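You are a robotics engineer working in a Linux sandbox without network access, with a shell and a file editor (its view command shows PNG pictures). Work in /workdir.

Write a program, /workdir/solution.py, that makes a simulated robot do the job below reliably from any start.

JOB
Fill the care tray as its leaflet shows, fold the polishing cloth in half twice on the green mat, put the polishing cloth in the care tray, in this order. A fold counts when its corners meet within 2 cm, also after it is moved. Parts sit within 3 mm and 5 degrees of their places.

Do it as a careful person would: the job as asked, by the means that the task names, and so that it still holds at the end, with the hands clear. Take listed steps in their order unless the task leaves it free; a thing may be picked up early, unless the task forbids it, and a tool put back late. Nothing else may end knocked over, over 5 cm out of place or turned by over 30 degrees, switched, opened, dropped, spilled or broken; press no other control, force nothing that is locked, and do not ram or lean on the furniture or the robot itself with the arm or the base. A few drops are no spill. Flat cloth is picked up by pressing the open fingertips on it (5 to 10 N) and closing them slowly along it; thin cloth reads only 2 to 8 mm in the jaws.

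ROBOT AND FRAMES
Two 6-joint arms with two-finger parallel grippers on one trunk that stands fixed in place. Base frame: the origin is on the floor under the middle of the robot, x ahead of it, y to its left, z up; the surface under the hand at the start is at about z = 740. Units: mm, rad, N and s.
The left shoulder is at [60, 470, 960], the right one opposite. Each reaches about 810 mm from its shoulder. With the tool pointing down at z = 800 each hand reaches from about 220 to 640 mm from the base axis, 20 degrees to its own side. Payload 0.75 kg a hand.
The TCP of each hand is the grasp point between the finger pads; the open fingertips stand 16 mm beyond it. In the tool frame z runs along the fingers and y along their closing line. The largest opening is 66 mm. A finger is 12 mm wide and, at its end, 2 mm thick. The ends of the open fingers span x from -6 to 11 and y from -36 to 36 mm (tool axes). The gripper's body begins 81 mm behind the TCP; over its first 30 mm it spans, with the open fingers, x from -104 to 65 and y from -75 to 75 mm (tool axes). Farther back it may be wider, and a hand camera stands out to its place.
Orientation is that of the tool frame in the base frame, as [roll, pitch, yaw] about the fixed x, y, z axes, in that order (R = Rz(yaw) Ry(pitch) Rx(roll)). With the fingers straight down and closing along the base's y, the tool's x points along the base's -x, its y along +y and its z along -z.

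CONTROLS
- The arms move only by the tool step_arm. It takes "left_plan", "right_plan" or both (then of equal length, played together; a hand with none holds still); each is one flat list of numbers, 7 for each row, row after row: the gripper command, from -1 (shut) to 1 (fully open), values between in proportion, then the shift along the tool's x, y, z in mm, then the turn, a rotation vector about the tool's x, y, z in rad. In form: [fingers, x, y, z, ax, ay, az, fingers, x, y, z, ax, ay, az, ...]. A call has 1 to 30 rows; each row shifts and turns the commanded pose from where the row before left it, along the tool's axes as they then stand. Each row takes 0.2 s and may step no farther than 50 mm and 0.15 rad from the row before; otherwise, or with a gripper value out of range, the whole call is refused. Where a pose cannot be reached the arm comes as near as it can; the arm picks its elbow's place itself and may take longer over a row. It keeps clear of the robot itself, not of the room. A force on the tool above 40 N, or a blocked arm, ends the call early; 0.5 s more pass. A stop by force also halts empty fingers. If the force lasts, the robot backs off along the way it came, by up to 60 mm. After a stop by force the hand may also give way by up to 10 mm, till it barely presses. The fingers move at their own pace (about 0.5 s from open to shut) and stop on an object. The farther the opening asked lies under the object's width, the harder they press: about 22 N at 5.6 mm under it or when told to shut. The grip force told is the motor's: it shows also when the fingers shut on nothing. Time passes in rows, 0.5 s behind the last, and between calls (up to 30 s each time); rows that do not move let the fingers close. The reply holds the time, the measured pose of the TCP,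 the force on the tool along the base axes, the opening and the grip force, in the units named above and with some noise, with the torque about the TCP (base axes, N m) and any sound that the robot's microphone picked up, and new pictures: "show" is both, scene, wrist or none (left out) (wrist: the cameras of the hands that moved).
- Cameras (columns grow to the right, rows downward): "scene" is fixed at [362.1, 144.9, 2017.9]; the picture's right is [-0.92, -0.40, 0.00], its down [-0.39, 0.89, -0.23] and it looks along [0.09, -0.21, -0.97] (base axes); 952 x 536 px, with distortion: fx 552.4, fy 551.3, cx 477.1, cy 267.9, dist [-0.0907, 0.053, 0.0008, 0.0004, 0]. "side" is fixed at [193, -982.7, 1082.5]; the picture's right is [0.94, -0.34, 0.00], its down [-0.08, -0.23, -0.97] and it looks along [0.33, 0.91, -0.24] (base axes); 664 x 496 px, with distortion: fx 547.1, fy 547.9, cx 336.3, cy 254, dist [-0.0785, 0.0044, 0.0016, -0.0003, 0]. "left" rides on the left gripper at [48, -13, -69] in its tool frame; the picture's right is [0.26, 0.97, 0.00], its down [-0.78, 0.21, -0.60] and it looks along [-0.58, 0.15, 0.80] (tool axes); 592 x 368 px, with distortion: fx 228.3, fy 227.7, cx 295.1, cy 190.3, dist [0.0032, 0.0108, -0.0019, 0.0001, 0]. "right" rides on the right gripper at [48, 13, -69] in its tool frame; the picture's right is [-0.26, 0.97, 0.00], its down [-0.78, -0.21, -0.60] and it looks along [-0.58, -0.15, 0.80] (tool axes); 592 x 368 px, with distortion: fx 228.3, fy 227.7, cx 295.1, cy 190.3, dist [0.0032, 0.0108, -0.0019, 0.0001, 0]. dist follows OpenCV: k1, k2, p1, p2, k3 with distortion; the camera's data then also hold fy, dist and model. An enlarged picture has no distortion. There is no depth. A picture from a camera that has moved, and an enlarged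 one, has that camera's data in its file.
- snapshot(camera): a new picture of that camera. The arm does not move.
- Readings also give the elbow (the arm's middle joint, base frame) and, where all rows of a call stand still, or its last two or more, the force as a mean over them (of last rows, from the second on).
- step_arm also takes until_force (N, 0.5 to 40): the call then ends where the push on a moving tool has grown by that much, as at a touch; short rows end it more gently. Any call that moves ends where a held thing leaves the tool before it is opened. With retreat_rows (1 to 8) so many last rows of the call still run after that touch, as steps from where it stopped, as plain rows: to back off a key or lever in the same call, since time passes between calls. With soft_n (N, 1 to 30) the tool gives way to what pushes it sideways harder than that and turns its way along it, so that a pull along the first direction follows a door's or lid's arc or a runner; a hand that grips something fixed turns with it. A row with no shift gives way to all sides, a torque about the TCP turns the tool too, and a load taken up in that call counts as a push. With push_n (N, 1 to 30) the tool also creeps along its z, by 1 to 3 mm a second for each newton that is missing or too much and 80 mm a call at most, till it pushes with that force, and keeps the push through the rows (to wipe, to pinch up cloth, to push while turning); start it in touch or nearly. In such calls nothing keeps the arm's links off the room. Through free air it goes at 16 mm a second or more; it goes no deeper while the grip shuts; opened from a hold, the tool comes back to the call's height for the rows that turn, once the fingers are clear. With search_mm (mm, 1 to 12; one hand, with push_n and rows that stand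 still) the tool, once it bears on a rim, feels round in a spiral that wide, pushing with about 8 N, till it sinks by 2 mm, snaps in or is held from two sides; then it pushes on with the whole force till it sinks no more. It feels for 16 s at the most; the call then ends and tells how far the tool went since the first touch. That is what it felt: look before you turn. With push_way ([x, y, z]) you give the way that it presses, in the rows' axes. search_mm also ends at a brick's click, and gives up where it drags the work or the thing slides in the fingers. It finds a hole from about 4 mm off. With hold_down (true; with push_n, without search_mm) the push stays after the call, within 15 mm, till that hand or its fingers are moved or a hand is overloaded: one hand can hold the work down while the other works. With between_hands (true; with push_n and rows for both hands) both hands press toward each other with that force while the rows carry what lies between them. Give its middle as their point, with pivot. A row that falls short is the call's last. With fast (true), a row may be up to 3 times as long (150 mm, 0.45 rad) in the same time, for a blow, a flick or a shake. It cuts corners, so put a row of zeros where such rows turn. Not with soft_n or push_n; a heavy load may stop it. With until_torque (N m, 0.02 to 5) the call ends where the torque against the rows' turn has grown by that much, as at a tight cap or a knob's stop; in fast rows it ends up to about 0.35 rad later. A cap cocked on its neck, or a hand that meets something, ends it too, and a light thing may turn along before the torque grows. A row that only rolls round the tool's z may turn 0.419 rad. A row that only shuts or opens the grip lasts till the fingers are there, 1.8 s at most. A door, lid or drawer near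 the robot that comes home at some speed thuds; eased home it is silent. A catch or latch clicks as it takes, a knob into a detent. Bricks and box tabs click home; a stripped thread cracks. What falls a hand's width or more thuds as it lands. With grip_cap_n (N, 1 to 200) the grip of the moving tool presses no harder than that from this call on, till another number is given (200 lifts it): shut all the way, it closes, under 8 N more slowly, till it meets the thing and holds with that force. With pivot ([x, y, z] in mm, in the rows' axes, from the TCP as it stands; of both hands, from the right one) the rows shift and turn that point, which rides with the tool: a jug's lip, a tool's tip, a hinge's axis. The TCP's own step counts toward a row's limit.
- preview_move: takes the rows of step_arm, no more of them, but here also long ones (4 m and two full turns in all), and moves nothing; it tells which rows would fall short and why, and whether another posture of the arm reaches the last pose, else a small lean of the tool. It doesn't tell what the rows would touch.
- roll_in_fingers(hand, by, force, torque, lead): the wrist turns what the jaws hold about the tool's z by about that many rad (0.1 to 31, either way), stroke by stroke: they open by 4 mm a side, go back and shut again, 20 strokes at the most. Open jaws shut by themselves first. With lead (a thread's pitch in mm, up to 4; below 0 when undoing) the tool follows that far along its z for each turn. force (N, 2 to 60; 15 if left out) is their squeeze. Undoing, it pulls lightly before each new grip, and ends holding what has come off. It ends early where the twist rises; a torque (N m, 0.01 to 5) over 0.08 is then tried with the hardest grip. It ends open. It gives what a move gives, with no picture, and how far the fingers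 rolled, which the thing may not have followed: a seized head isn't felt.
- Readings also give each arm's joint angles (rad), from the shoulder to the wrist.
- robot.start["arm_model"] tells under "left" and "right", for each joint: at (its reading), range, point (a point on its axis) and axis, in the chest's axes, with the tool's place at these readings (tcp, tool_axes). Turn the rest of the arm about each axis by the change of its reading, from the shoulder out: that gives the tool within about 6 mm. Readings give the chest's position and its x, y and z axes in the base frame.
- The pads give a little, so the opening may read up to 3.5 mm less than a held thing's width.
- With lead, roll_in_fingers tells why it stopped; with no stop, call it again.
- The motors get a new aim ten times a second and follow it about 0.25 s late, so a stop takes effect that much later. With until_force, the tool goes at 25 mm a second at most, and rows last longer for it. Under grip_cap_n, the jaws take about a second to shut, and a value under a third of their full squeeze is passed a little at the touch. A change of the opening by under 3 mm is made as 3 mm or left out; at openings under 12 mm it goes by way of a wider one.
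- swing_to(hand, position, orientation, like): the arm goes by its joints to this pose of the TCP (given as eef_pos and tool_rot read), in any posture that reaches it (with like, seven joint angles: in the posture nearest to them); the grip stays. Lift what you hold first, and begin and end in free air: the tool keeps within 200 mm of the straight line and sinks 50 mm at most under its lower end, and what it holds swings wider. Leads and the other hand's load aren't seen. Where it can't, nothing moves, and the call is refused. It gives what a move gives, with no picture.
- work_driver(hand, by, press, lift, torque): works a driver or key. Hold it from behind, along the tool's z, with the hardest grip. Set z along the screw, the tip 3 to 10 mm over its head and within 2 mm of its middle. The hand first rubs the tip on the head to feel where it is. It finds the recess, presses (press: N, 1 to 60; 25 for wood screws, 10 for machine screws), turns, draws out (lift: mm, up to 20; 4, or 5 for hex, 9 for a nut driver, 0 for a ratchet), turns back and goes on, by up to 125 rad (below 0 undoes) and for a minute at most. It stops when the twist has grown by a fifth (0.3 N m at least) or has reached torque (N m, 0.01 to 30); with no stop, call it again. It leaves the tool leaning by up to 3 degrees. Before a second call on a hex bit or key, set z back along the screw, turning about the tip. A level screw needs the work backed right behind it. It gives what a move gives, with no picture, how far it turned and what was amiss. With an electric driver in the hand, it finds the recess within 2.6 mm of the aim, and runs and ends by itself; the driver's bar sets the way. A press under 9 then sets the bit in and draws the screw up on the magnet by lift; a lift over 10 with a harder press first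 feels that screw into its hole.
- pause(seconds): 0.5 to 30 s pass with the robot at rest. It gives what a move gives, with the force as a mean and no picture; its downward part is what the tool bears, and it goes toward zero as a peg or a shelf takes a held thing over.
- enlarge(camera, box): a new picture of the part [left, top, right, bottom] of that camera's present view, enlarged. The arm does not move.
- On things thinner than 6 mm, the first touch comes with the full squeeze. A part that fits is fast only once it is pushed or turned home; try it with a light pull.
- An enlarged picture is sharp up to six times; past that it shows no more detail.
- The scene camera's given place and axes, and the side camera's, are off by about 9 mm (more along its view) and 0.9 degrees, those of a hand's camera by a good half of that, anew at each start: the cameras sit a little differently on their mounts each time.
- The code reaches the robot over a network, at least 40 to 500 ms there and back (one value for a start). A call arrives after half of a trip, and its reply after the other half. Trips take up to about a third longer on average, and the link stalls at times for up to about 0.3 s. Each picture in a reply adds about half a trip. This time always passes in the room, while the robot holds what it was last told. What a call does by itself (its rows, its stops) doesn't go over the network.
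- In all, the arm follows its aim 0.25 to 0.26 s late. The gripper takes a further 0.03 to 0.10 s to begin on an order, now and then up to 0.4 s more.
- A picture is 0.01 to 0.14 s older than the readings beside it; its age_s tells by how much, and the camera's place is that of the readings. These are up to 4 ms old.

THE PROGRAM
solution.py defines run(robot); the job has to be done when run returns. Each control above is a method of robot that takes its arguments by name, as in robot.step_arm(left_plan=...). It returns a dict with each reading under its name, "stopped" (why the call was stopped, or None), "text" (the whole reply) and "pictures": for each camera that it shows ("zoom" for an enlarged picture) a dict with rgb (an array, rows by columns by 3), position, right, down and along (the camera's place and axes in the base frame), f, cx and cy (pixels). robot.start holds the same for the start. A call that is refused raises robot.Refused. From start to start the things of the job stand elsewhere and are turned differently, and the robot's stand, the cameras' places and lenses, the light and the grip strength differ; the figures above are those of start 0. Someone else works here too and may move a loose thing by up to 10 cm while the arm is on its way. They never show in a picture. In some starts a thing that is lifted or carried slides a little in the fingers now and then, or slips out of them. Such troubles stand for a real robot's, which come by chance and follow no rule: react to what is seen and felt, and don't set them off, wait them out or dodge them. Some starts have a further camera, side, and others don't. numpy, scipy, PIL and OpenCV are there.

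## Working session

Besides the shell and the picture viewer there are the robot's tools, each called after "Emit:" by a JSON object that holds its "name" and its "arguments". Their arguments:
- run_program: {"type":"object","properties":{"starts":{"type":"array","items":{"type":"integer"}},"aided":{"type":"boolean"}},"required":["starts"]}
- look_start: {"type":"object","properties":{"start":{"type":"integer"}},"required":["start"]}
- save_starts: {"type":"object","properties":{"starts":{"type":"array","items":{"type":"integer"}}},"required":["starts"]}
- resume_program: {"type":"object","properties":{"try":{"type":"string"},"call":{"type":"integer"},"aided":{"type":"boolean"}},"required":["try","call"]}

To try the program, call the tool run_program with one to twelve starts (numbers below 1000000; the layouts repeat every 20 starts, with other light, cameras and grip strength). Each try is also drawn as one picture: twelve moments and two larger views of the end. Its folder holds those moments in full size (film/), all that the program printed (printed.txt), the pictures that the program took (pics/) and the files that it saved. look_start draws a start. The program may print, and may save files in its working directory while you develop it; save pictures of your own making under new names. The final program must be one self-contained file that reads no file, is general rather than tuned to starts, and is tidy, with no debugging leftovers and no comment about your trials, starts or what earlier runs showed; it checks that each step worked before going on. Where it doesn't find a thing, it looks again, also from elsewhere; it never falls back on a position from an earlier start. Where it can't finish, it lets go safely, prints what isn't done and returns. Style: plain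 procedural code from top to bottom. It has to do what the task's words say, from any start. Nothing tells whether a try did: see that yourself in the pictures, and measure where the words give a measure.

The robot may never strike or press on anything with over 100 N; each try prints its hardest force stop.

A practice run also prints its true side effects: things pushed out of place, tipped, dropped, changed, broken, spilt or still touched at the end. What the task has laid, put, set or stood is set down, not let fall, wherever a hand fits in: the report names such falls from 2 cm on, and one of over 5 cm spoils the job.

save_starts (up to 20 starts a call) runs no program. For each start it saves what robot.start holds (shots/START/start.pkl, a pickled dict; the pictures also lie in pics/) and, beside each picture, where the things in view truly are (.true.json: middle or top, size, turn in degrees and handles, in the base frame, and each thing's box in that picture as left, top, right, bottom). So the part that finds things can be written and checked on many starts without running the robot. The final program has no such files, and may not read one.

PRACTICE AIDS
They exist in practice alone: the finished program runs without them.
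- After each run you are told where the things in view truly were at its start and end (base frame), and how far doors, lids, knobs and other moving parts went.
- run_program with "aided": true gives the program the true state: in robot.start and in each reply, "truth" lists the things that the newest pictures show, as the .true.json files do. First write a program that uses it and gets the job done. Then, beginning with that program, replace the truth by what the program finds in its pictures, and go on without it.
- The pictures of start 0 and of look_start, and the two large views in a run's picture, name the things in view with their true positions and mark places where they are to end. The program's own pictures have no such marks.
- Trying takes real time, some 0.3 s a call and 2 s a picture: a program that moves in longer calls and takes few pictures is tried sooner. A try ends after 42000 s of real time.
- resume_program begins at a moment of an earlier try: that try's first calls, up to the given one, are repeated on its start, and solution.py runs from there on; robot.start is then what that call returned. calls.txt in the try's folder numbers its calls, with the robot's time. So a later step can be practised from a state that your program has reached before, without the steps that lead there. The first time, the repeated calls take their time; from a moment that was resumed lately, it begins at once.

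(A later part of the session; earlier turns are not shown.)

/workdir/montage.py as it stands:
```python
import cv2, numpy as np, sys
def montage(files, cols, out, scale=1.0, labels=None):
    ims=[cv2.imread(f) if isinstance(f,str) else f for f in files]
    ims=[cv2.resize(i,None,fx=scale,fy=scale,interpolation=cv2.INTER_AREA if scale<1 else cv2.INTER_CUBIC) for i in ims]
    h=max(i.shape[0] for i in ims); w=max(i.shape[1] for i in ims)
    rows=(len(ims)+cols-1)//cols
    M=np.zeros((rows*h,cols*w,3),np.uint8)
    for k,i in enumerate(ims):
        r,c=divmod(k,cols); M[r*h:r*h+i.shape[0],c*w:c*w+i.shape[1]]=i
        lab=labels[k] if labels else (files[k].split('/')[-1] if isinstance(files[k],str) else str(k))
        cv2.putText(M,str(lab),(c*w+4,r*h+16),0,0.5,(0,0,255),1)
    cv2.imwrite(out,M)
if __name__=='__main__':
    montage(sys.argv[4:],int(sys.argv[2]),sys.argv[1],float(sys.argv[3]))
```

Emit:
{"name": "run_program", "arguments": {"starts": [826,827,828,829,830,831,832,833,834,835,836,840]}}

```text
start 826: the program ran to its end; ended at 767 s after 365 calls; force stops 0; side effects: none; picture: runs/147_start826/film.png
truly, at the start (base frame, mm): polish tin middle [363.0, 207.0, 758.0], turned -30.0 degrees; oil bottle middle [640.0, 254.0, 784.0], turned -147.0 degrees; wax brush middle [442.0, 289.0, 781.0], turned -5.0 degrees; beech touch up pen middle [500.0, 220.0, 792.0], turned -90.0 degrees; white touch up pen middle [500.0, 300.0, 792.0], turned -90.0 degrees; beech filler stick middle [389.0, 284.0, 770.0], turned 134.0 degrees; white filler stick middle [299.0, 235.0, 770.0], turned 4.0 degrees; polishing cloth middle [462.0, 0.0, 744.0], its own corners [[311.0, 129.0, 743.0], [326.0, -149.0, 743.0], [612.0, -120.0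, 743.0], [600.0, 136.0, 743.0]], 94% lying open; green mat top [470.0, -15.0, 742.0], turned -90.0 degrees; care tray top [526.0, -320.0, 744.0], turned -90.0 degrees; care tray middle [470.0, -320.0, 755.0], turned -90.0 degrees; small drawer box middle [570.0, 580.0, 762.0], turned -90.0 degrees
truly, at the end (base frame, mm): polish tin middle [347.0, -254.0, 764.0], turned -72.0 degrees; oil bottle middle [397.0, -299.0, 790.0], turned 142.0 degrees; wax brush middle [332.0, -315.0, 787.0], turned -90.0 degrees; beech touch up pen middle [400.0, -355.0, 794.0], turned -132.0 degrees; white touch up pen middle [400.0, -399.0, 794.0], turned -124.0 degrees; beech filler stick middle [344.0, -356.0, 776.0], turned 90.0 degrees; white filler stick middle [345.0, -400.0, 776.0], turned 90.0 degrees; polishing cloth middle [530.0, -328.0, 748.0], its own corners [[585.0, -398.0, 752.0], [588.0, -403.0, 745.0], [587.0, -408.0, 747.0], [583.0, -404.0, 750.0]], 27% lying open; green mat top [470.0, -15.0, 742.0], turned -90.0 degrees; care tray top [526.0, -320.0, 744.0], turned -90.0 degrees; riser side middle [365.0, -630.0, 780.0], turned 90.0 degrees; riser divider middle [435.0, -630.0, 780.0], turned 90.0 degrees; riser side middle [505.0, -630.0, 780.0], turned 90.0 degrees; care tray middle [470.0, -320.0, 755.0], turned -90.0 degrees; small drawer box middle [570.0, 580.0, 762.0], turned -90.0 degrees
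Trying again: the polish tin slipped out of the left hand.
The parts and the folded cloth are in the tray.

start 827: the program ran to its end; ended at 733 s after 377 calls; force stops 0; side effects: none; picture: runs/147_start827/film.png
truly, at the start (base frame, mm): polish tin middle [297.0, 352.0, 758.0], turned -122.0 degrees; oil bottle middle [494.0, 353.0, 784.0], turned -66.0 degrees; wax brush middle [674.0, 273.0, 781.0], turned -173.0 degrees; beech touch up pen middle [450.0, 270.0, 792.0], turned -90.0 degrees; white touch up pen middle [450.0, 350.0, 792.0], turned -90.0 degrees; beech filler stick middle [375.0, 408.0, 770.0], turned 78.0 degrees; white filler stick middle [296.0, 229.0, 770.0], turned 102.0 degrees; polishing cloth middle [425.0, 51.0, 744.0], its own corners [[266.0, 169.0, 743.0], [299.0, -107.0, 743.0], [582.0, -59.0, 743.0], [553.0, 196.0, 743.0]], 94% lying open; green mat top [420.0, 35.0, 742.0], turned -90.0 degrees; care tray top [476.0, -270.0, 744.0], turned -90.0 degrees; care tray middle [420.0, -270.0, 755.0], turned -90.0 degrees; small drawer box middle [520.0, 630.0, 762.0], turned -90.0 degrees
truly, at the end (base frame, mm): polish tin middle [296.0, -203.0, 764.0], turned 160.0 degrees; oil bottle middle [346.0, -249.0, 790.0], turned -145.0 degrees; wax brush middle [281.0, -267.0, 787.0], turned 92.0 degrees; beech touch up pen middle [349.0, -305.0, 794.0], turned -126.0 degrees; white touch up pen middle [349.0, -351.0, 794.0], turned -130.0 degrees; beech filler stick middle [295.0, -305.0, 776.0], turned 91.0 degrees; white filler stick middle [294.0, -349.0, 776.0], turned 89.0 degrees; polishing cloth middle [479.0, -282.0, 748.0], its own corners [[545.0, -343.0, 750.0], [544.0, -352.0,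 745.0], [545.0, -354.0, 747.0], [541.0, -352.0, 748.0]], 26% lying open; green mat top [420.0, 35.0, 742.0], turned -90.0 degrees; care tray top [475.0, -270.0, 744.0], turned -90.0 degrees; riser side middle [315.0, -580.0, 780.0], turned 90.0 degrees; riser divider middle [385.0, -580.0, 780.0], turned 90.0 degrees; riser side middle [455.0, -580.0, 780.0], turned 90.0 degrees; small drawer box middle [520.0, 630.0, 762.0], turned -90.0 degrees; care tray middle [419.0, -270.0, 755.0], turned -90.0 degrees; riser back middle [615.0, -660.0, 780.0], turned -90.0 degrees
The parts and the folded cloth are in the tray.

start 828: the program ran to its end; ended at 730 s after 362 calls; force stops 0; side effects: none; picture: runs/147_start828/film.png
truly, at the start (base frame, mm): polish tin middle [384.0, 371.0, 758.0], turned 94.0 degrees; oil bottle middle [541.0, 319.0, 784.0], turned -16.0 degrees; wax brush middle [461.0, 475.0, 781.0], turned 172.0 degrees; beech touch up pen middle [500.0, 320.0, 792.0], turned -90.0 degrees; white touch up pen middle [500.0, 400.0, 792.0], turned -90.0 degrees; beech filler stick middle [667.0, 292.0, 770.0], turned 77.0 degrees; white filler stick middle [645.0, 460.0, 770.0], turned -85.0 degrees; polishing cloth middle [481.0, 89.0, 744.0], its own corners [[327.0, 214.0, 743.0], [349.0, -63.0, 743.0], [634.0, -27.0, 743.0], [615.0, 228.0, 743.0]], 94% lying open; green mat top [470.0, 85.0, 742.0], turned -90.0 degrees; care tray top [526.0, -220.0, 744.0], turned -90.0 degrees; care tray middle [470.0, -220.0, 755.0], turned -90.0 degrees
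truly, at the end (base frame, mm): polish tin middle [346.0, -155.0, 764.0], turned 10.0 degrees; oil bottle middle [396.0, -200.0, 790.0], turned -107.0 degrees; wax brush middle [332.0, -217.0, 787.0], turned 51.0 degrees; beech touch up pen middle [399.0, -255.0, 794.0], turned -143.0 degrees; white touch up pen middle [401.0, -301.0, 794.0], turned -150.0 degrees; beech filler stick middle [345.0, -256.0, 776.0], turned 89.0 degrees; white filler stick middle [345.0, -300.0, 776.0], turned -90.0 degrees; polishing cloth middle [528.0, -231.0, 748.0], its own corners [[593.0, -295.0, 752.0], [592.0, -303.0, 745.0], [592.0, -304.0, 747.0], [588.0, -303.0, 750.0]], 26% lying open; green mat top [470.0, 85.0, 742.0], turned -90.0 degrees; care tray top [526.0, -220.0, 744.0], turned -90.0 degrees; riser side middle [365.0, -530.0, 780.0], turned 90.0 degrees; riser divider middle [435.0, -530.0, 780.0], turned 90.0 degrees; riser side middle [505.0, -530.0, 780.0], turned 90.0 degrees; small drawer box middle [570.0, 680.0, 762.0], turned -90.0 degrees
Trying again: the polish tin is not where it was.
The parts and the folded cloth are in the tray.

start 829: the program ran to its end; ended at 867 s after 390 calls; force stops 0; side effects: none; picture: runs/147_start829/film.png
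truly, at the start (base frame, mm): polish tin middle [462.0, 392.0, 758.0], turned 62.0 degrees; oil bottle middle [323.0, 239.0, 784.0], turned -144.0 degrees; wax brush middle [681.0, 169.0, 781.0], turned -97.0 degrees; beech touch up pen middle [500.0, 220.0, 792.0], turned -90.0 degrees; white touch up pen middle [500.0, 300.0, 792.0], turned -90.0 degrees; beech filler stick middle [340.0, 292.0, 770.0], turned 137.0 degrees; white filler stick middle [430.0, 268.0, 770.0], turned -160.0 degrees; polishing cloth middle [475.0, -32.0, 744.0], its own corners [[315.0, 85.0, 743.0], [351.0, -191.0, 743.0], [633.0, -140.0, 743.0], [602.0, 114.0, 743.0]], 94% lying open; green mat top [470.0, -15.0, 742.0], turned -90.0 degrees; care tray top [526.0, -320.0, 744.0], turned -90.0 degrees; care tray middle [470.0, -320.0, 755.0], turned -90.0 degrees
truly, at the end (base frame, mm): polish tin middle [350.0, -253.0, 764.0], turned -6.0 degrees; oil bottle middle [398.0, -299.0, 790.0], turned -160.0 degrees; wax brush middle [333.0, -314.0, 787.0], turned -131.0 degrees; beech touch up pen middle [400.0, -355.0, 794.0], turned -127.0 degrees; white touch up pen middle [401.0, -399.0, 794.0], turned -139.0 degrees; beech filler stick middle [346.0, -355.0, 776.0], turned 90.0 degrees; white filler stick middle [346.0, -399.0, 776.0], turned -92.0 degrees; polishing cloth middle [524.0, -323.0, 748.0], its own corners [[595.0, -389.0, 751.0], [591.0, -382.0, 745.0], [594.0, -383.0, 747.0], [591.0, -398.0, 747.0]], 26% lying open; green mat top [470.0, -15.0, 742.0], turned -90.0 degrees; care tray top [527.0, -320.0, 744.0], turned -90.0 degrees; riser side middle [365.0, -630.0, 780.0], turned 90.0 degrees; riser divider middle [435.0, -630.0, 780.0], turned 90.0 degrees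; riser side middle [505.0, -630.0, 780.0], turned 90.0 degrees; care tray middle [471.0, -320.0, 755.0], turned -90.0 degrees; small drawer box middle [570.0, 580.0, 762.0], turned -90.0 degrees
The parts and the folded cloth are in the tray.

start 830: the program ran to its end; ended at 816 s after 394 calls; force stops 0; side effects: none; picture: runs/147_start830/film.png
truly, at the start (base frame, mm): polish tin middle [328.0, 381.0, 758.0], turned -175.0 degrees; oil bottle middle [584.0, 407.0, 784.0], turned 144.0 degrees; wax brush middle [694.0, 265.0, 781.0], turned 14.0 degrees; beech touch up pen middle [500.0, 270.0, 792.0], turned -90.0 degrees; white touch up pen middle [500.0, 350.0, 792.0], turned -90.0 degrees; beech filler stick middle [383.0, 291.0, 770.0], turned -90.0 degrees; white filler stick middle [324.0, 458.0, 770.0], turned 32.0 degrees; polishing cloth middle [482.0, 60.0, 744.0], its own corners [[338.0, 197.0, 743.0], [339.0, -81.0, 743.0], [625.0, -67.0, 743.0], [626.0, 189.0, 743.0]], 95% lying open; green mat top [470.0, 35.0, 742.0], turned -90.0 degrees; care tray top [526.0, -270.0, 744.0], turned -90.0 degrees; care tray middle [470.0, -270.0, 755.0], turned -90.0 degrees; small drawer box middle [570.0, 630.0, 762.0], turned -90.0 degrees
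truly, at the end (base frame, mm): polish tin middle [348.0, -205.0, 764.0], turned 154.0 degrees; oil bottle middle [397.0, -249.0, 790.0], turned 57.0 degrees; wax brush middle [333.0, -264.0, 787.0], turned -86.0 degrees; beech touch up pen middle [401.0, -305.0, 794.0], turned -135.0 degrees; white touch up pen middle [400.0, -350.0, 794.0], turned -148.0 degrees; beech filler stick middle [346.0, -305.0, 776.0], turned -89.0 degrees; white filler stick middle [345.0, -350.0, 776.0], turned -91.0 degrees; polishing cloth middle [517.0, -272.0, 748.0], its own corners [[580.0, -340.0, 751.0], [574.0, -340.0, 745.0], [578.0, -348.0, 747.0], [578.0, -346.0, 749.0]], 26% lying open; green mat top [470.0, 35.0, 742.0], turned -90.0 degrees; care tray top [526.0, -270.0, 744.0], turned -90.0 degrees; riser side middle [365.0, -580.0, 780.0], turned 90.0 degrees; riser divider middle [435.0, -580.0, 780.0], turned 90.0 degrees; riser side middle [505.0, -580.0, 780.0], turned 90.0 degrees; small drawer box middle [570.0, 630.0, 762.0], turned -90.0 degrees; care tray middle [470.0, -270.0, 755.0], turned -90.0 degrees
Trying again: the polish tin slipped out of the left hand.
Trying again: the oil bottle slipped out of the right hand.
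The parts and the folded cloth are in the tray.

start 831: the program ran to its end; ended at 782 s after 351 calls; force stops 0; side effects: none; picture: runs/147_start831/film.png
truly, at the start (base frame, mm): polish tin middle [316.0, 386.0, 758.0], turned 70.0 degrees; oil bottle middle [511.0, 368.0, 784.0], turned 174.0 degrees; wax brush middle [648.0, 268.0, 781.0], turned -154.0 degrees; beech touch up pen middle [500.0, 220.0, 792.0], turned -90.0 degrees; white touch up pen middle [500.0, 300.0, 792.0], turned -90.0 degrees; beech filler stick middle [367.0, 216.0, 770.0], turned 123.0 degrees; white filler stick middle [295.0, 227.0, 770.0], turned -24.0 degrees; polishing cloth middle [469.0, -30.0, 744.0], its own corners [[320.0, 100.0, 743.0], [332.0, -177.0, 743.0], [617.0, -151.0, 743.0], [608.0, 104.0, 743.0]], 94% lying open; green mat top [470.0, -15.0, 742.0], turned -90.0 degrees; care tray top [526.0, -320.0, 744.0], turned -90.0 degrees; care tray middle [470.0, -320.0, 755.0], turned -90.0 degrees
truly, at the end (base frame, mm): polish tin middle [349.0, -255.0, 764.0], turned 49.0 degrees; oil bottle middle [397.0, -300.0, 790.0], turned 79.0 degrees; wax brush middle [333.0, -316.0, 787.0], turned 104.0 degrees; beech touch up pen middle [401.0, -355.0, 794.0], turned -132.0 degrees; white touch up pen middle [401.0, -401.0, 794.0], turned -130.0 degrees; beech filler stick middle [345.0, -356.0, 776.0], turned 91.0 degrees; white filler stick middle [345.0, -400.0, 776.0], turned -90.0 degrees; polishing cloth middle [528.0, -327.0, 748.0], its own corners [[596.0, -386.0, 752.0], [598.0, -395.0, 745.0], [598.0, -396.0, 747.0], [594.0, -392.0, 750.0]], 26% lying open; green mat top [470.0, -15.0, 742.0], turned -90.0 degrees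; care tray top [526.0, -320.0, 744.0], turned -90.0 degrees; riser side middle [365.0, -630.0, 780.0], turned 90.0 degrees; riser divider middle [435.0, -630.0, 780.0], turned 90.0 degrees; riser side middle [505.0, -630.0, 780.0], turned 90.0 degrees; care tray middle [470.0, -320.0, 755.0], turned -90.0 degrees; small drawer box middle [570.0, 580.0, 762.0], turned -90.0 degrees
The parts and the folded cloth are in the tray.

start 832: the program ran to its end; ended at 799 s after 353 calls; force stops 0; side effects: none; picture: runs/147_start832/film.png
truly, at the start (base frame, mm): polish tin middle [421.0, 244.0, 758.0], turned 155.0 degrees; oil bottle middle [331.0, 229.0, 784.0], turned -67.0 degrees; wax brush middle [479.0, 377.0, 781.0], turned -111.0 degrees; beech touch up pen middle [500.0, 220.0, 792.0], turned -90.0 degrees; white touch up pen middle [500.0, 300.0, 792.0], turned -90.0 degrees; beech filler stick middle [665.0, 277.0, 770.0], turned -81.0 degrees; white filler stick middle [698.0, 192.0, 770.0], turned -148.0 degrees; polishing cloth middle [475.0, -19.0, 744.0], its own corners [[323.0, 108.0, 743.0], [340.0, -169.0, 743.0], [626.0, -137.0, 743.0], [611.0, 118.0, 743.0]], 94% lying open; green mat top [470.0, -15.0, 742.0], turned -90.0 degrees; care tray top [526.0, -320.0, 744.0], turned -90.0 degrees; care tray middle [470.0, -320.0, 755.0], turned -90.0 degrees; small drawer box middle [570.0, 580.0, 762.0], turned -90.0 degrees
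truly, at the end (base frame, mm): polish tin middle [348.0, -254.0, 764.0], turned 116.0 degrees; oil bottle middle [397.0, -300.0, 790.0], turned -105.0 degrees; wax brush middle [332.0, -317.0, 787.0], turned 158.0 degrees; beech touch up pen middle [399.0, -356.0, 794.0], turned -128.0 degrees; white touch up pen middle [400.0, -400.0, 794.0], turned -127.0 degrees; beech filler stick middle [345.0, -355.0, 776.0], turned -89.0 degrees; white filler stick middle [345.0, -400.0, 776.0], turned 89.0 degrees; polishing cloth middle [526.0, -330.0, 748.0], its own corners [[591.0, -394.0, 751.0], [591.0, -401.0, 745.0], [590.0, -403.0, 746.0], [588.0, -400.0, 750.0]], 25% lying open; green mat top [470.0, -15.0, 742.0], turned -90.0 degrees; care tray top [526.0, -320.0, 744.0], turned -90.0 degrees; riser side middle [365.0, -630.0, 780.0], turned 90.0 degrees; riser divider middle [435.0, -630.0, 780.0], turned 90.0 degrees; riser side middle [505.0, -630.0, 780.0], turned 90.0 degrees; care tray middle [470.0, -320.0, 755.0], turned -90.0 degrees; small drawer box middle [570.0, 580.0, 762.0], turned -90.0 degrees
The parts and the folded cloth are in the tray.

start 833: the program ran to its end; ended at 784 s after 379 calls; force stops 0; side effects: none; picture: runs/147_start833/film.png
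truly, at the start (base frame, mm): polish tin middle [644.0, 268.0, 758.0], turned -165.0 degrees; oil bottle middle [691.0, 182.0, 784.0], turned -3.0 degrees; wax brush middle [467.0, 283.0, 781.0], turned -112.0 degrees; beech touch up pen middle [550.0, 220.0, 792.0], turned -90.0 degrees; white touch up pen middle [550.0, 300.0, 792.0], turned -90.0 degrees; beech filler stick middle [399.0, 352.0, 770.0], turned -49.0 degrees; white filler stick middle [613.0, 351.0, 770.0], turned -53.0 degrees; polishing cloth middle [528.0, -30.0, 744.0], its own corners [[375.0, 96.0, 743.0], [394.0, -181.0, 743.0], [679.0, -147.0, 743.0], [664.0, 108.0, 743.0]], 94% lying open; green mat top [520.0, -15.0, 742.0], turned -90.0 degrees; care tray top [576.0, -320.0, 744.0], turned -90.0 degrees; care tray middle [520.0, -320.0, 755.0], turned -90.0 degrees
truly, at the end (base frame, mm): polish tin middle [396.0, -255.0, 764.0], turned -153.0 degrees; oil bottle middle [445.0, -300.0, 790.0], turned -92.0 degrees; wax brush middle [380.0, -316.0, 787.0], turned 178.0 degrees; beech touch up pen middle [448.0, -356.0, 794.0], turned -145.0 degrees; white touch up pen middle [448.0, -400.0, 794.0], turned -139.0 degrees; beech filler stick middle [394.0, -357.0, 776.0], turned -90.0 degrees; white filler stick middle [394.0, -401.0, 776.0], turned -89.0 degrees; polishing cloth middle [573.0, -334.0, 748.0], its own corners [[634.0, -401.0, 752.0], [640.0, -406.0, 745.0], [640.0, -408.0, 747.0], [634.0, -406.0, 750.0]], 27% lying open; green mat top [520.0, -15.0, 742.0], turned -90.0 degrees; care tray top [575.0, -320.0, 744.0], turned -90.0 degrees; riser side middle [415.0, -630.0, 780.0], turned 90.0 degrees; riser divider middle [485.0, -630.0, 780.0], turned 90.0 degrees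; riser side middle [555.0, -630.0, 780.0], turned 90.0 degrees; care tray middle [519.0, -320.0, 755.0], turned -90.0 degrees; small drawer box middle [620.0, 580.0, 762.0], turned -90.0 degrees
The parts and the folded cloth are in the tray.

start 834: the program ran to its end; ended at 720 s after 359 calls; force stops 0; side effects: none; picture: runs/147_start834/film.png
truly, at the start (base frame, mm): polish tin middle [573.0, 430.0, 758.0], turned -13.0 degrees; oil bottle middle [645.0, 304.0, 784.0], turned -62.0 degrees; wax brush middle [320.0, 343.0, 781.0], turned 25.0 degrees; beech touch up pen middle [500.0, 270.0, 792.0], turned -90.0 degrees; white touch up pen middle [500.0, 350.0, 792.0], turned -90.0 degrees; beech filler stick middle [429.0, 344.0, 770.0], turned -62.0 degrees; white filler stick middle [435.0, 264.0, 770.0], turned -61.0 degrees; polishing cloth middle [485.0, 64.0, 744.0], its own corners [[332.0, 190.0, 743.0], [351.0, -87.0, 743.0], [636.0, -54.0, 743.0], [621.0, 202.0, 743.0]], 94% lying open; green mat top [470.0, 35.0, 742.0], turned -90.0 degrees; care tray top [526.0, -270.0, 744.0], turned -90.0 degrees; care tray middle [470.0, -270.0, 755.0], turned -90.0 degrees
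truly, at the end (base frame, mm): polish tin middle [348.0, -204.0, 764.0], turned -84.0 degrees; oil bottle middle [397.0, -249.0, 790.0], turned -135.0 degrees; wax brush middle [332.0, -265.0, 787.0], turned -80.0 degrees; beech touch up pen middle [400.0, -306.0, 794.0], turned -144.0 degrees; white touch up pen middle [401.0, -350.0, 794.0], turned -143.0 degrees; beech filler stick middle [345.0, -306.0, 776.0], turned -90.0 degrees; white filler stick middle [346.0, -350.0, 776.0], turned -90.0 degrees; polishing cloth middle [519.0, -270.0, 748.0], its own corners [[587.0, -335.0, 753.0], [579.0, -338.0, 745.0], [579.0, -344.0, 747.0], [583.0, -342.0, 751.0]], 26% lying open; green mat top [470.0, 35.0, 742.0], turned -90.0 degrees; care tray top [526.0, -270.0, 744.0], turned -90.0 degrees; riser side middle [365.0, -580.0, 780.0], turned 90.0 degrees; riser divider middle [435.0, -580.0, 780.0], turned 90.0 degrees; riser side middle [505.0, -580.0, 780.0], turned 90.0 degrees; small drawer box middle [570.0, 630.0, 762.0], turned -90.0 degrees; care tray middle [470.0, -270.0, 755.0], turned -90.0 degrees
The parts and the folded cloth are in the tray.

start 835: the program ran to its end; ended at 871 s after 354 calls; force stops 0; side effects: none; picture: runs/147_start835/film.png
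truly, at the start (base frame, mm): polish tin middle [390.0, 294.0, 758.0], turned 108.0 degrees; oil bottle middle [647.0, 421.0, 784.0], turned -108.0 degrees; wax brush middle [400.0, 411.0, 781.0], turned 1.0 degrees; beech touch up pen middle [550.0, 270.0, 792.0], turned -90.0 degrees; white touch up pen middle [550.0, 350.0, 792.0], turned -90.0 degrees; beech filler stick middle [559.0, 443.0, 770.0], turned -35.0 degrees; white filler stick middle [465.0, 431.0, 770.0], turned -3.0 degrees; polishing cloth middle [518.0, 74.0, 744.0], its own corners [[364.0, 198.0, 743.0], [387.0, -79.0, 743.0], [671.0, -41.0, 743.0], [651.0, 214.0, 743.0]], 94% lying open; green mat top [520.0, 35.0, 742.0], turned -90.0 degrees; care tray top [576.0, -270.0, 744.0], turned -90.0 degrees; care tray middle [520.0, -270.0, 755.0], turned -90.0 degrees
truly, at the end (base frame, mm): polish tin middle [400.0, -204.0, 764.0], turned 95.0 degrees; oil bottle middle [448.0, -249.0, 790.0], turned 156.0 degrees; wax brush middle [384.0, -265.0, 787.0], turned -80.0 degrees; beech touch up pen middle [452.0, -305.0, 794.0], turned -153.0 degrees; white touch up pen middle [451.0, -350.0, 794.0], turned -147.0 degrees; beech filler stick middle [396.0, -305.0, 776.0], turned -89.0 degrees; white filler stick middle [396.0, -349.0, 776.0], turned -89.0 degrees; polishing cloth middle [580.0, -279.0, 748.0], its own corners [[644.0, -343.0, 751.0], [652.0, -346.0, 745.0], [650.0, -348.0, 746.0], [643.0, -348.0, 750.0]], 27% lying open; green mat top [520.0, 35.0, 742.0], turned -90.0 degrees; care tray top [577.0, -270.0, 744.0], turned -90.0 degrees; riser side middle [415.0, -580.0, 780.0], turned 90.0 degrees; riser divider middle [485.0, -580.0, 780.0], turned 90.0 degrees; riser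 side middle [555.0, -580.0, 780.0], turned 90.0 degrees; small drawer box middle [620.0, 630.0, 762.0], turned -90.0 degrees
The parts and the folded cloth are in the tray.

start 836: the program ran to its end; ended at 705 s after 359 calls; force stops 0; side effects: none; picture: runs/147_start836/film.png
truly, at the start (base frame, mm): polish tin middle [367.0, 373.0, 758.0], turned 59.0 degrees; oil bottle middle [636.0, 326.0, 784.0], turned 17.0 degrees; wax brush middle [593.0, 218.0, 781.0], turned -108.0 degrees; beech touch up pen middle [500.0, 220.0, 792.0], turned -90.0 degrees; white touch up pen middle [500.0, 300.0, 792.0], turned -90.0 degrees; beech filler stick middle [320.0, 290.0, 770.0], turned 153.0 degrees; white filler stick middle [435.0, 240.0, 770.0], turned 122.0 degrees; polishing cloth middle [474.0, -17.0, 744.0], its own corners [[310.0, 94.0, 743.0], [356.0, -180.0, 743.0], [636.0, -119.0, 743.0], [595.0, 134.0, 743.0]], 94% lying open; green mat top [470.0, -15.0, 742.0], turned -90.0 degrees; care tray top [526.0, -320.0, 744.0], turned -90.0 degrees; care tray middle [470.0, -320.0, 755.0], turned -90.0 degrees
truly, at the end (base frame, mm): polish tin middle [348.0, -254.0, 764.0], turned 0.0 degrees; oil bottle middle [397.0, -299.0, 790.0], turned -53.0 degrees; wax brush middle [332.0, -315.0, 787.0], turned -158.0 degrees; beech touch up pen middle [399.0, -356.0, 794.0], turned -130.0 degrees; white touch up pen middle [399.0, -401.0, 794.0], turned -129.0 degrees; beech filler stick middle [344.0, -357.0, 776.0], turned 90.0 degrees; white filler stick middle [345.0, -400.0, 776.0], turned 89.0 degrees; polishing cloth middle [527.0, -331.0, 748.0], its own corners [[588.0, -400.0, 752.0], [584.0, -404.0, 745.0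], [583.0, -409.0, 747.0], [583.0, -407.0, 749.0]], 26% lying open; green mat top [470.0, -15.0, 742.0], turned -90.0 degrees; care tray top [526.0, -320.0, 744.0], turned -90.0 degrees; riser side middle [365.0, -630.0, 780.0], turned 90.0 degrees; riser divider middle [435.0, -630.0, 780.0], turned 90.0 degrees; riser side middle [505.0, -630.0, 780.0], turned 90.0 degrees; care tray middle [470.0, -320.0, 755.0], turned -90.0 degrees; small drawer box middle [570.0, 580.0, 762.0], turned -90.0 degrees
The parts and the folded cloth are in the tray.

start 840: the program ran to its end; ended at 788 s after 349 calls; force stops 0; side effects: none; picture: runs/147_start840/film.png
truly, at the start (base frame, mm): polish tin middle [408.0, 77.0, 759.0], turned 51.0 degrees; oil bottle middle [417.0, 250.0, 784.0], turned 156.0 degrees; wax brush middle [477.0, 109.0, 781.0], turned 90.0 degrees; beech touch up pen middle [550.0, 120.0, 792.0], turned -90.0 degrees; white touch up pen middle [550.0, 200.0, 792.0], turned -90.0 degrees; beech filler stick middle [453.0, 163.0, 770.0], turned -41.0 degrees; white filler stick middle [630.0, 123.0, 770.0], turned 21.0 degrees; polishing cloth middle [532.0, -113.0, 744.0], its own corners [[380.0, 14.0, 743.0], [398.0, -263.0, 743.0], [683.0, -231.0, 743.0], [668.0, 24.0, 743.0]], 94% lying open; green mat top [520.0, -115.0, 742.0], turned -90.0 degrees; care tray top [576.0, -420.0, 744.0], turned -90.0 degrees; care tray middle [520.0, -420.0, 755.0], turned -90.0 degrees; small drawer box middle [620.0, 480.0, 762.0], turned -90.0 degrees
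truly, at the end (base frame, mm): polish tin middle [398.0, -354.0, 764.0], turned 49.0 degrees; oil bottle middle [446.0, -400.0, 790.0], turned 88.0 degrees; wax brush middle [382.0, -415.0, 787.0], turned 32.0 degrees; beech touch up pen middle [451.0, -455.0, 794.0], turned -127.0 degrees; white touch up pen middle [450.0, -501.0, 794.0], turned -131.0 degrees; beech filler stick middle [395.0, -455.0, 776.0], turned -89.0 degrees; white filler stick middle [396.0, -500.0, 776.0], turned -90.0 degrees; polishing cloth middle [574.0, -429.0, 748.0], its own corners [[641.0, -495.0, 753.0], [641.0, -493.0, 746.0], [638.0, -498.0, 749.0], [638.0, -503.0, 751.0]], 26% lying open; green mat top [520.0, -115.0, 742.0], turned -90.0 degrees; care tray top [576.0, -420.0, 744.0], turned -90.0 degrees; riser side middle [415.0, -730.0, 780.0], turned 90.0 degrees; riser divider middle [485.0, -730.0, 780.0], turned 90.0 degrees; care tray middle [520.0, -420.0, 755.0], turned -90.0 degrees; riser side middle [555.0, -730.0, 780.0], turned 90.0 degrees
The parts and the folded cloth are in the tray.
```

```bash
cd /workdir; cat > m147.py <<'E'
import numpy as np, itertools
H=np.array([(-121,66),(-73,20),(-136,4),(-69,-35),(-69,-80),(-124,-36),(-124,-80)])
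D={
826:((470,-320),[(347,-254),(397,-299),(332,-315),(400,-355),(400,-399),(344,-356),(345,-400)],[[585,-398,752],[588,-403,745],[587,-408,747],[583,-404,750]]),
827:((419,-270),[(296,-203),(346,-249),(281,-267),(349,-305),(349,-351),(295,-305),(294,-349)],[[545,-343,750],[544,-352,745],[545,-354,747],[541,-352,748]]),
828:((470,-220),[(346,-155),(396,-200),(332,-217),(399,-255),(401,-301),(345,-256),(345,-300)],[[593,-295,752],[592,-303,745],[592,-304,747],[588,-303,750]]),
829:((471,-320),[(350,-253),(398,-299),(333,-314),(400,-355),(401,-399),(346,-355),(346,-399)],[[595,-389,751],[591,-382,745],[594,-383,747],[591,-398,747]]),
830:((470,-270),[(348,-205),(397,-249),(333,-264),(401,-305),(400,-350),(346,-305),(345,-350)],[[580,-340,751],[574,-340,745],[578,-348,747],[578,-346,749]]),
831:((470,-320),[(349,-255),(397,-300),(333,-316),(401,-355),(401,-401),(345,-356),(345,-400)],[[596,-386,752],[598,-395,745],[598,-396,747],[594,-392,750]]),
832:((470,-320),[(348,-254),(397,-300),(332,-317),(399,-356),(400,-400),(345,-355),(345,-400)],[[591,-394,751],[591,-401,745],[590,-403,746],[588,-400,750]]),
833:((519,-320),[(396,-255),(445,-300),(380,-316),(448,-356),(448,-400),(394,-357),(394,-401)],[[634,-401,752],[640,-406,745],[640,-408,747],[634,-406,750]]),
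834:((470,-270),[(348,-204),(397,-249),(332,-265),(400,-306),(401,-350),(345,-306),(346,-350)],[[587,-335,753],[579,-338,745],[579,-344,747],[583,-342,751]]),
835:((521,-270),[(400,-204),(448,-249),(384,-265),(452,-305),(451,-350),(396,-305),(396,-349)],[[644,-343,751],[652,-346,745],[650,-348,746],[643,-348,750]]),
836:((470,-320),[(348,-254),(397,-299),(332,-315),(399,-356),(399,-401),(344,-357),(345,-400)],[[588,-400,752],[584,-404,745],[583,-409,747],[583,-407,749]]),
840:((520,-420),[(398,-354),(446,-400),(382,-415),(451,-455),(450,-501),(395,-455),(396,-500)],[[641,-495,753],[641,-493,746],[638,-498,749],[638,-503,751]]),
}
for s,(t,p,c) in D.items():
    off=np.linalg.norm(np.array(p)-np.array(t)-H,axis=1); c=np.array(c,float)
    print(s,'parts',off.round(1),'corners 3D %.1f'%max(np.linalg.norm(a-b) for a,b in itertools.combinations(c,2)))
import m146
A=np.array([np.array(p)-np.array(t) for t,p,c in list(D.values())+list(m146.D.values())])
print('mean seated place',A.mean(0).round(1).tolist()); print('max off the mean',np.linalg.norm(A-A.mean(0),axis=2).max(0).round(1))
E
python3 m147.py | grep -v 'parts max'; cmp solution.py runs/147_start828/solution.py && echo same; python3 - <<'E'
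import json,glob
f=sorted(glob.glob('/workdir/shots/8/**/*.true.json',recursive=True)+glob.glob('/workdir/shots/8/*.true.json'))
print(f[:4])
for x in f:
    if 'scene' in x: print(open(x).read()[:2500]); break
E
```

```text
826 parts [2.  1.  2.2 1.  1.4 2.  1. ] corners 3D 11.4
827 parts [2.2 1.  2.2 1.  1.4 1.  1.4] corners 3D 11.4
828 parts [3.2 1.  2.2 2.  1.  1.  1. ] corners 3D 10.7
829 parts [1.  1.  2.8 2.  1.4 1.4 1.4] corners 3D 16.1
830 parts [1.4 1.  2.2 0.  1.  1.  1. ] corners 3D 9.2
831 parts [1. 0. 1. 0. 1. 1. 1.] corners 3D 11.6
832 parts [1.  0.  2.2 2.2 1.  1.4 1. ] corners 3D 10.3
833 parts [2.2 1.  3.  2.2 2.  1.4 1.4] corners 3D 10.5
834 parts [1.  1.  2.2 1.4 0.  1.  0. ] corners 3D 13.5
835 parts [0.  1.  1.4 0.  1.  1.4 1.4] corners 3D 10.5
836 parts [1.  1.  2.2 2.2 2.2 2.2 1. ] corners 3D 11.4
840 parts [1.  1.  2.2 0.  1.4 1.4 0. ] corners 3D 11.6
mean seated place [[-122.2, 65.7], [-73.3, 20.4], [-137.8, 4.4], [-70.1, -35.2], [-70.0, -80.4], [-125.2, -36.0], [-124.9, -80.0]]
max off the mean [1.9 1.8 2.4 1.3 1.4 1.5 1.3]
same
['/workdir/shots/8/pics/000_left.true.json', '/workdir/shots/8/pics/000_right.true.json', '/workdir/shots/8/pics/000_scene.true.json', '/workdir/shots/8/pics/000_side.true.json']
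{"time_s": 0.0, "things": [{"name": "polish tin", "centre": [384.0, 371.0, 758.0], "size": [51.0, 51.0, 36.0], "yaw": 94.0, "tilt": 0, "foot_top_z": [740.0, 776.0], "box": [409, 196, 433, 223]}, {"name": "oil bottle", "centre": [541.0, 319.0, 784.0], "size": [32.0, 32.0, 88.0], "yaw": -16.0, "tilt": 0, "foot_top_z": [740.0, 828.0], "box": [486, 177, 501, 208]}, {"name": "wax brush", "centre": [461.0, 475.0, 781.0], "size": [27.0, 27.0, 82.0], "yaw": 172.0, "tilt": 0, "foot_top_z": [740.0, 822.0], "box": [423, 142, 436, 171]}, {"name": "beech touch up pen", "centre": [500.0, 320.0, 792.0], "size": [17.0, 17.0, 96.0], "yaw": -90.0, "tilt": 0, "foot_top_z": [744.0, 840.0], "box": [473, 182, 480, 208]}, {"name": "white touch up pen", "centre": [500.0, 400.0, 792.0], "size": [17.0, 17.0, 96.0], "yaw": -90.0, "tilt": 0, "foot_top_z": [744.0, 840.0], "box": [455, 155, 464, 182]}, {"name": "beech filler stick", "centre": [667.0, 292.0, 770.0], "size": [24.0, 16.0, 60.0], "yaw": 77.0, "tilt": 0, "foot_top_z": [740.0, 800.0], "box": [541, 169, 553, 193]}, {"name": "white filler stick", "centre": [645.0, 460.0, 770.0], "size": [24.0, 16.0, 60.0], "yaw": -85.0, "tilt": 0, "foot_top_z": [740.0, 800.0], "box": [496, 121, 508, 146]}, {"name": "polishing cloth", "centre": [481.0, 89.0, 744.0], "corners": [[327.0, 214.0, 743.0], [349.0, -63.0, 743.0], [634.0, -27.0, 743.0], [615.0, 228.0, 743.0]], "top_z": 767.0, "own_corners": [[327.0, 214.0, 743.0], [349.0, -63.0, 743.0], [634.0, -27.0, 743.0], [615.0, 228.0, 743.0]], "lies_open": 0.94, "box": [431, 218, 612, 386]}, {"name": "green mat", "top": [470.0, 85.0, 742.0], "size": [360.0, 350.0], "yaw": -90.0}, {"name": "care tray", "top": [526.0, -220.0, 744.0], "size": [200.0, 206.0], "yaw": -90.0}, {"name": "care tray", "centre": [470.0, -220.0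, 755.0], "size": [212.0, 330.0, 30.0], "yaw": -90.0, "tilt": 0, "foot_top_z": [740.0, 770.0], "box": [499, 336, 707, 525]}]}
```

View /workdir/runs/147_start828/film.png

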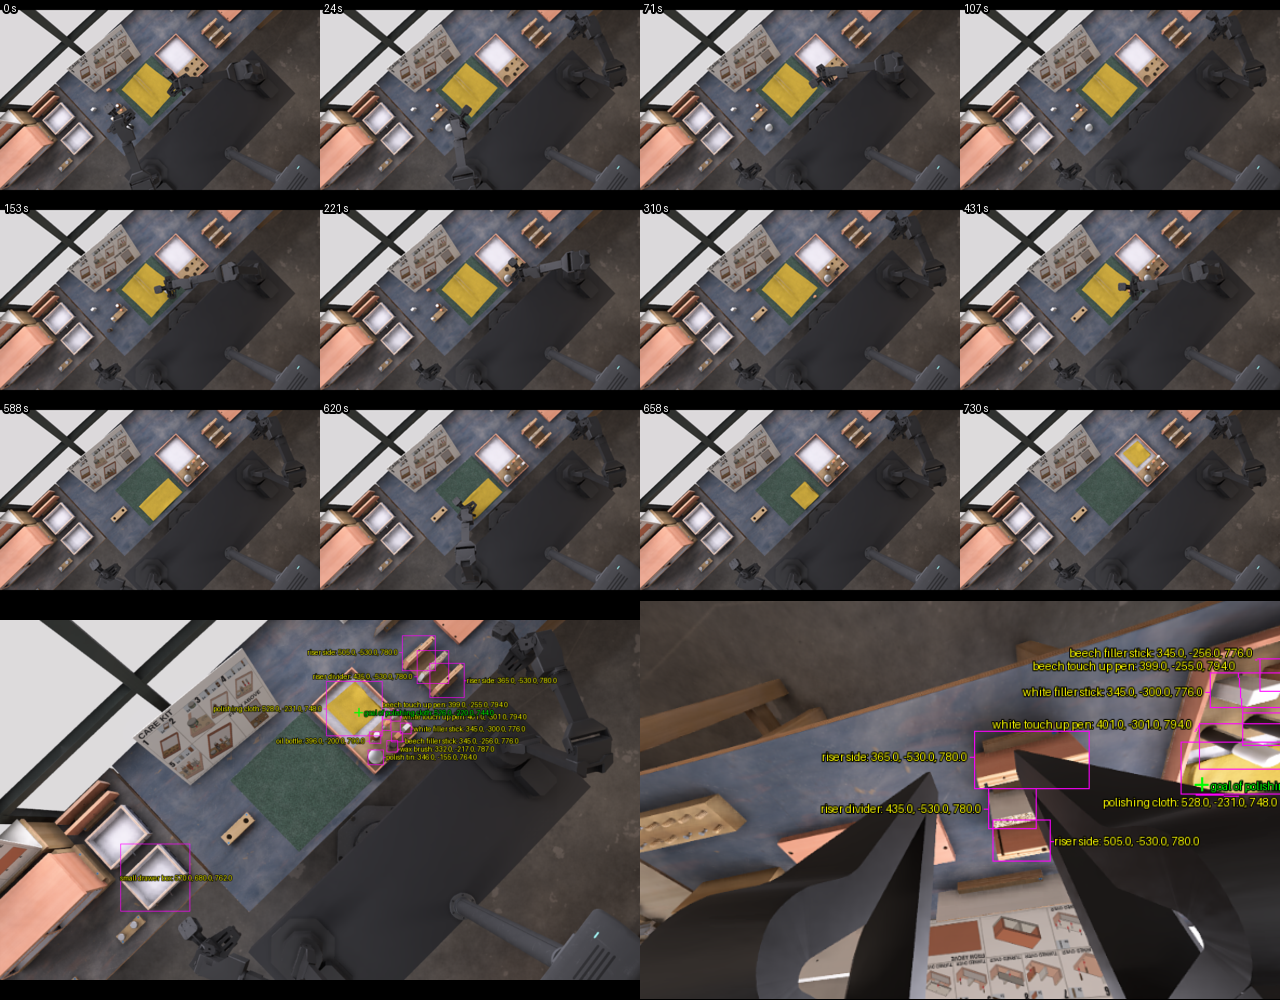

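View /workdir/runs/147_start830/film.png

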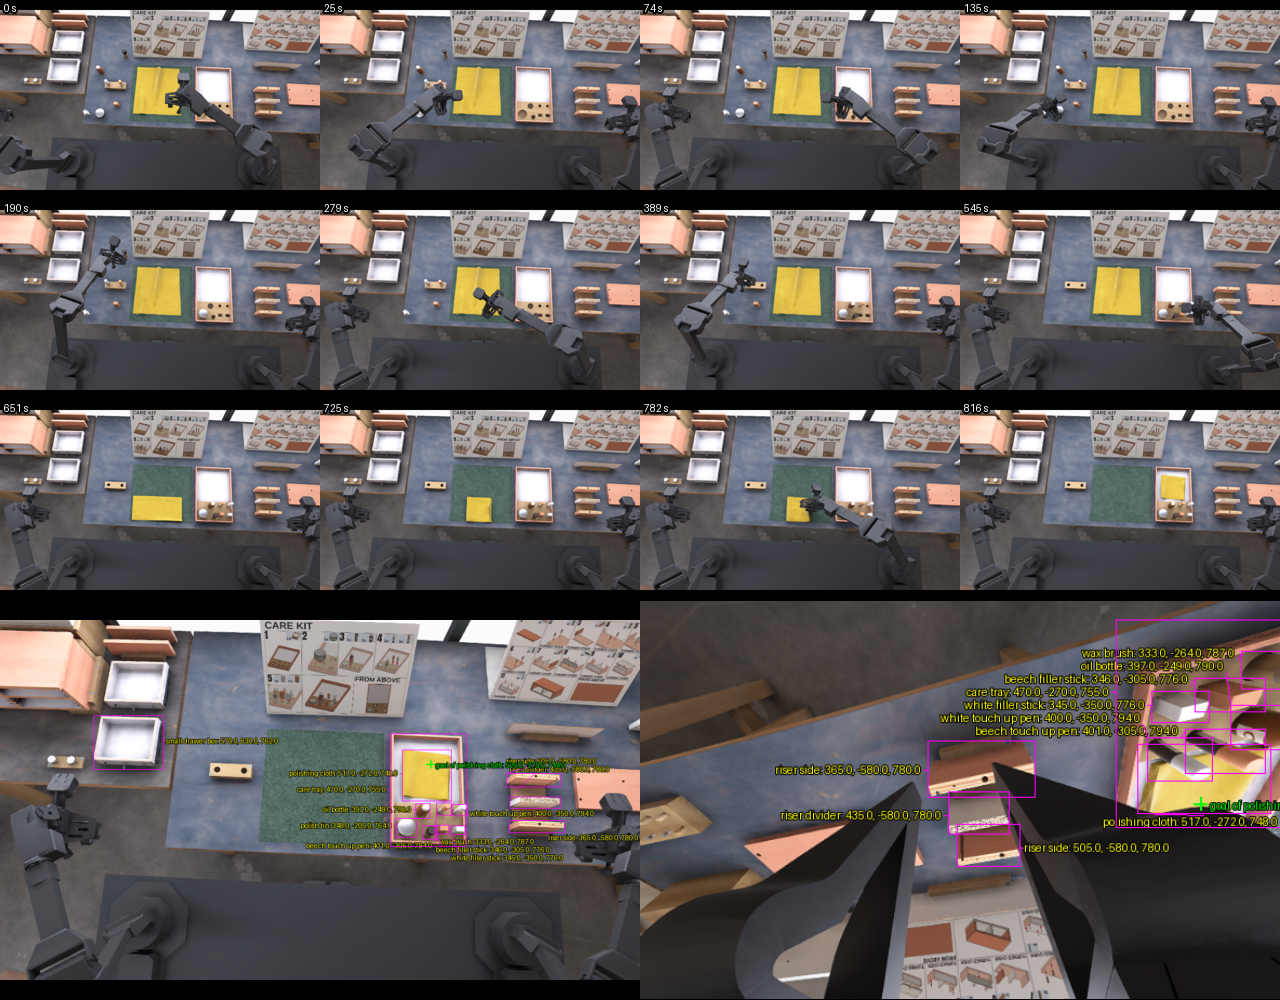

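```bash
cd /workdir && ls runs/147_start828/pics | grep png | sed -n 25,60p | tr '\n' ' '; grep -n "enlarge" runs/147_start828/calls.txt | sed -n 1,32p | cut -c1-140
```

```text
049_right.png 052_right.png 054_right.png 057_right.png 059_right.png 062_right.png 064_zoom.png 065_zoom.png 066_zoom.png 069_zoom.png 073_zoom.png 074_zoom.png 075_zoom.png 076_zoom.png 079_zoom.png 085_zoom.png 095_zoom.png 101_zoom.png 105_zoom.png 108_zoom.png 110_zoom.png 111_zoom.png 112_zoom.png 115_zoom.png 121_zoom.png 129_zoom.png 135_zoom.png 139_zoom.png 142_zoom.png 144_zoom.png 145_zoom.png 146_zoom.png 149_zoom.png 154_zoom.png 163_zoom.png 168_zoom.png 4:4 4.8 s enlarge
7:7 9.0 s enlarge
30:30 56.0 s enlarge
52:52 98.6 s enlarge
53:53 98.8 s enlarge
54:54 106.7 s enlarge
56:56 109.8 s enlarge
59:59 115.0 s enlarge
60:60 115.2 s enlarge
61:61 115.8 s enlarge
62:62 119.2 s enlarge
64:64 122.1 s enlarge
69:69 132.7 s enlarge
77:77 149.3 s enlarge
82:82 158.2 s enlarge
85:85 163.6 s enlarge
88:88 167.7 s enlarge
90:90 171.3 s enlarge
91:91 171.5 s enlarge
92:92 172.0 s enlarge
94:94 175.3 s enlarge
99:99 186.3 s enlarge
106:106 205.0 s enlarge
111:111 215.3 s enlarge
114:114 220.6 s enlarge
117:117 224.4 s enlarge
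119:119 227.7 s enlarge
120:120 227.9 s enlarge
121:121 228.3 s enlarge
123:123 232.3 s enlarge
128:128 243.3 s enlarge
135:135 260.4 s enlarge
```

```bash
cd /workdir && P=runs/147_start828/pics; python3 montage.py v/tin828.png 2 0.8 $P/101_zoom.png $P/108_zoom.png $P/135_zoom.png $P/168_zoom.png
```

```text
(no output)
```

View /workdir/v/tin828.png

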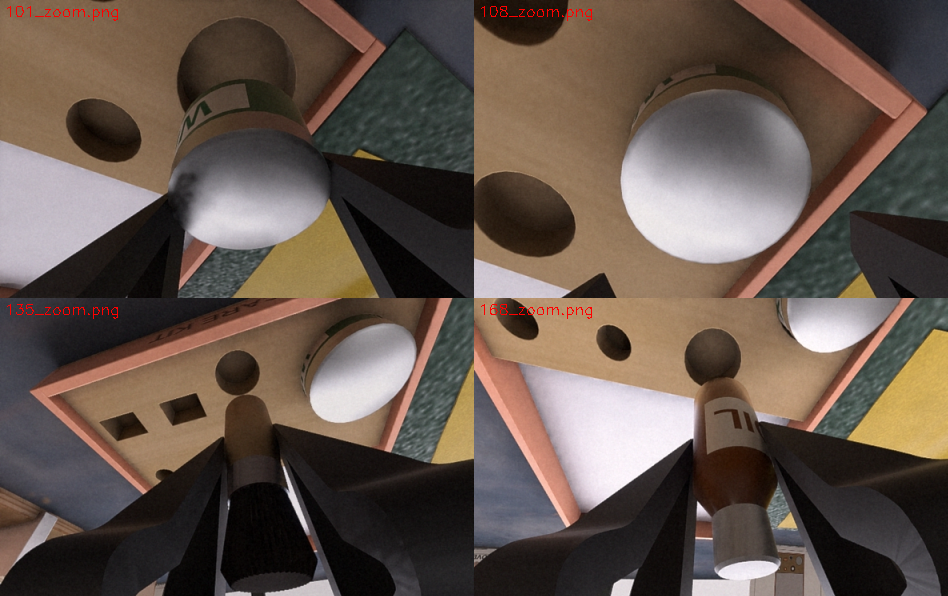

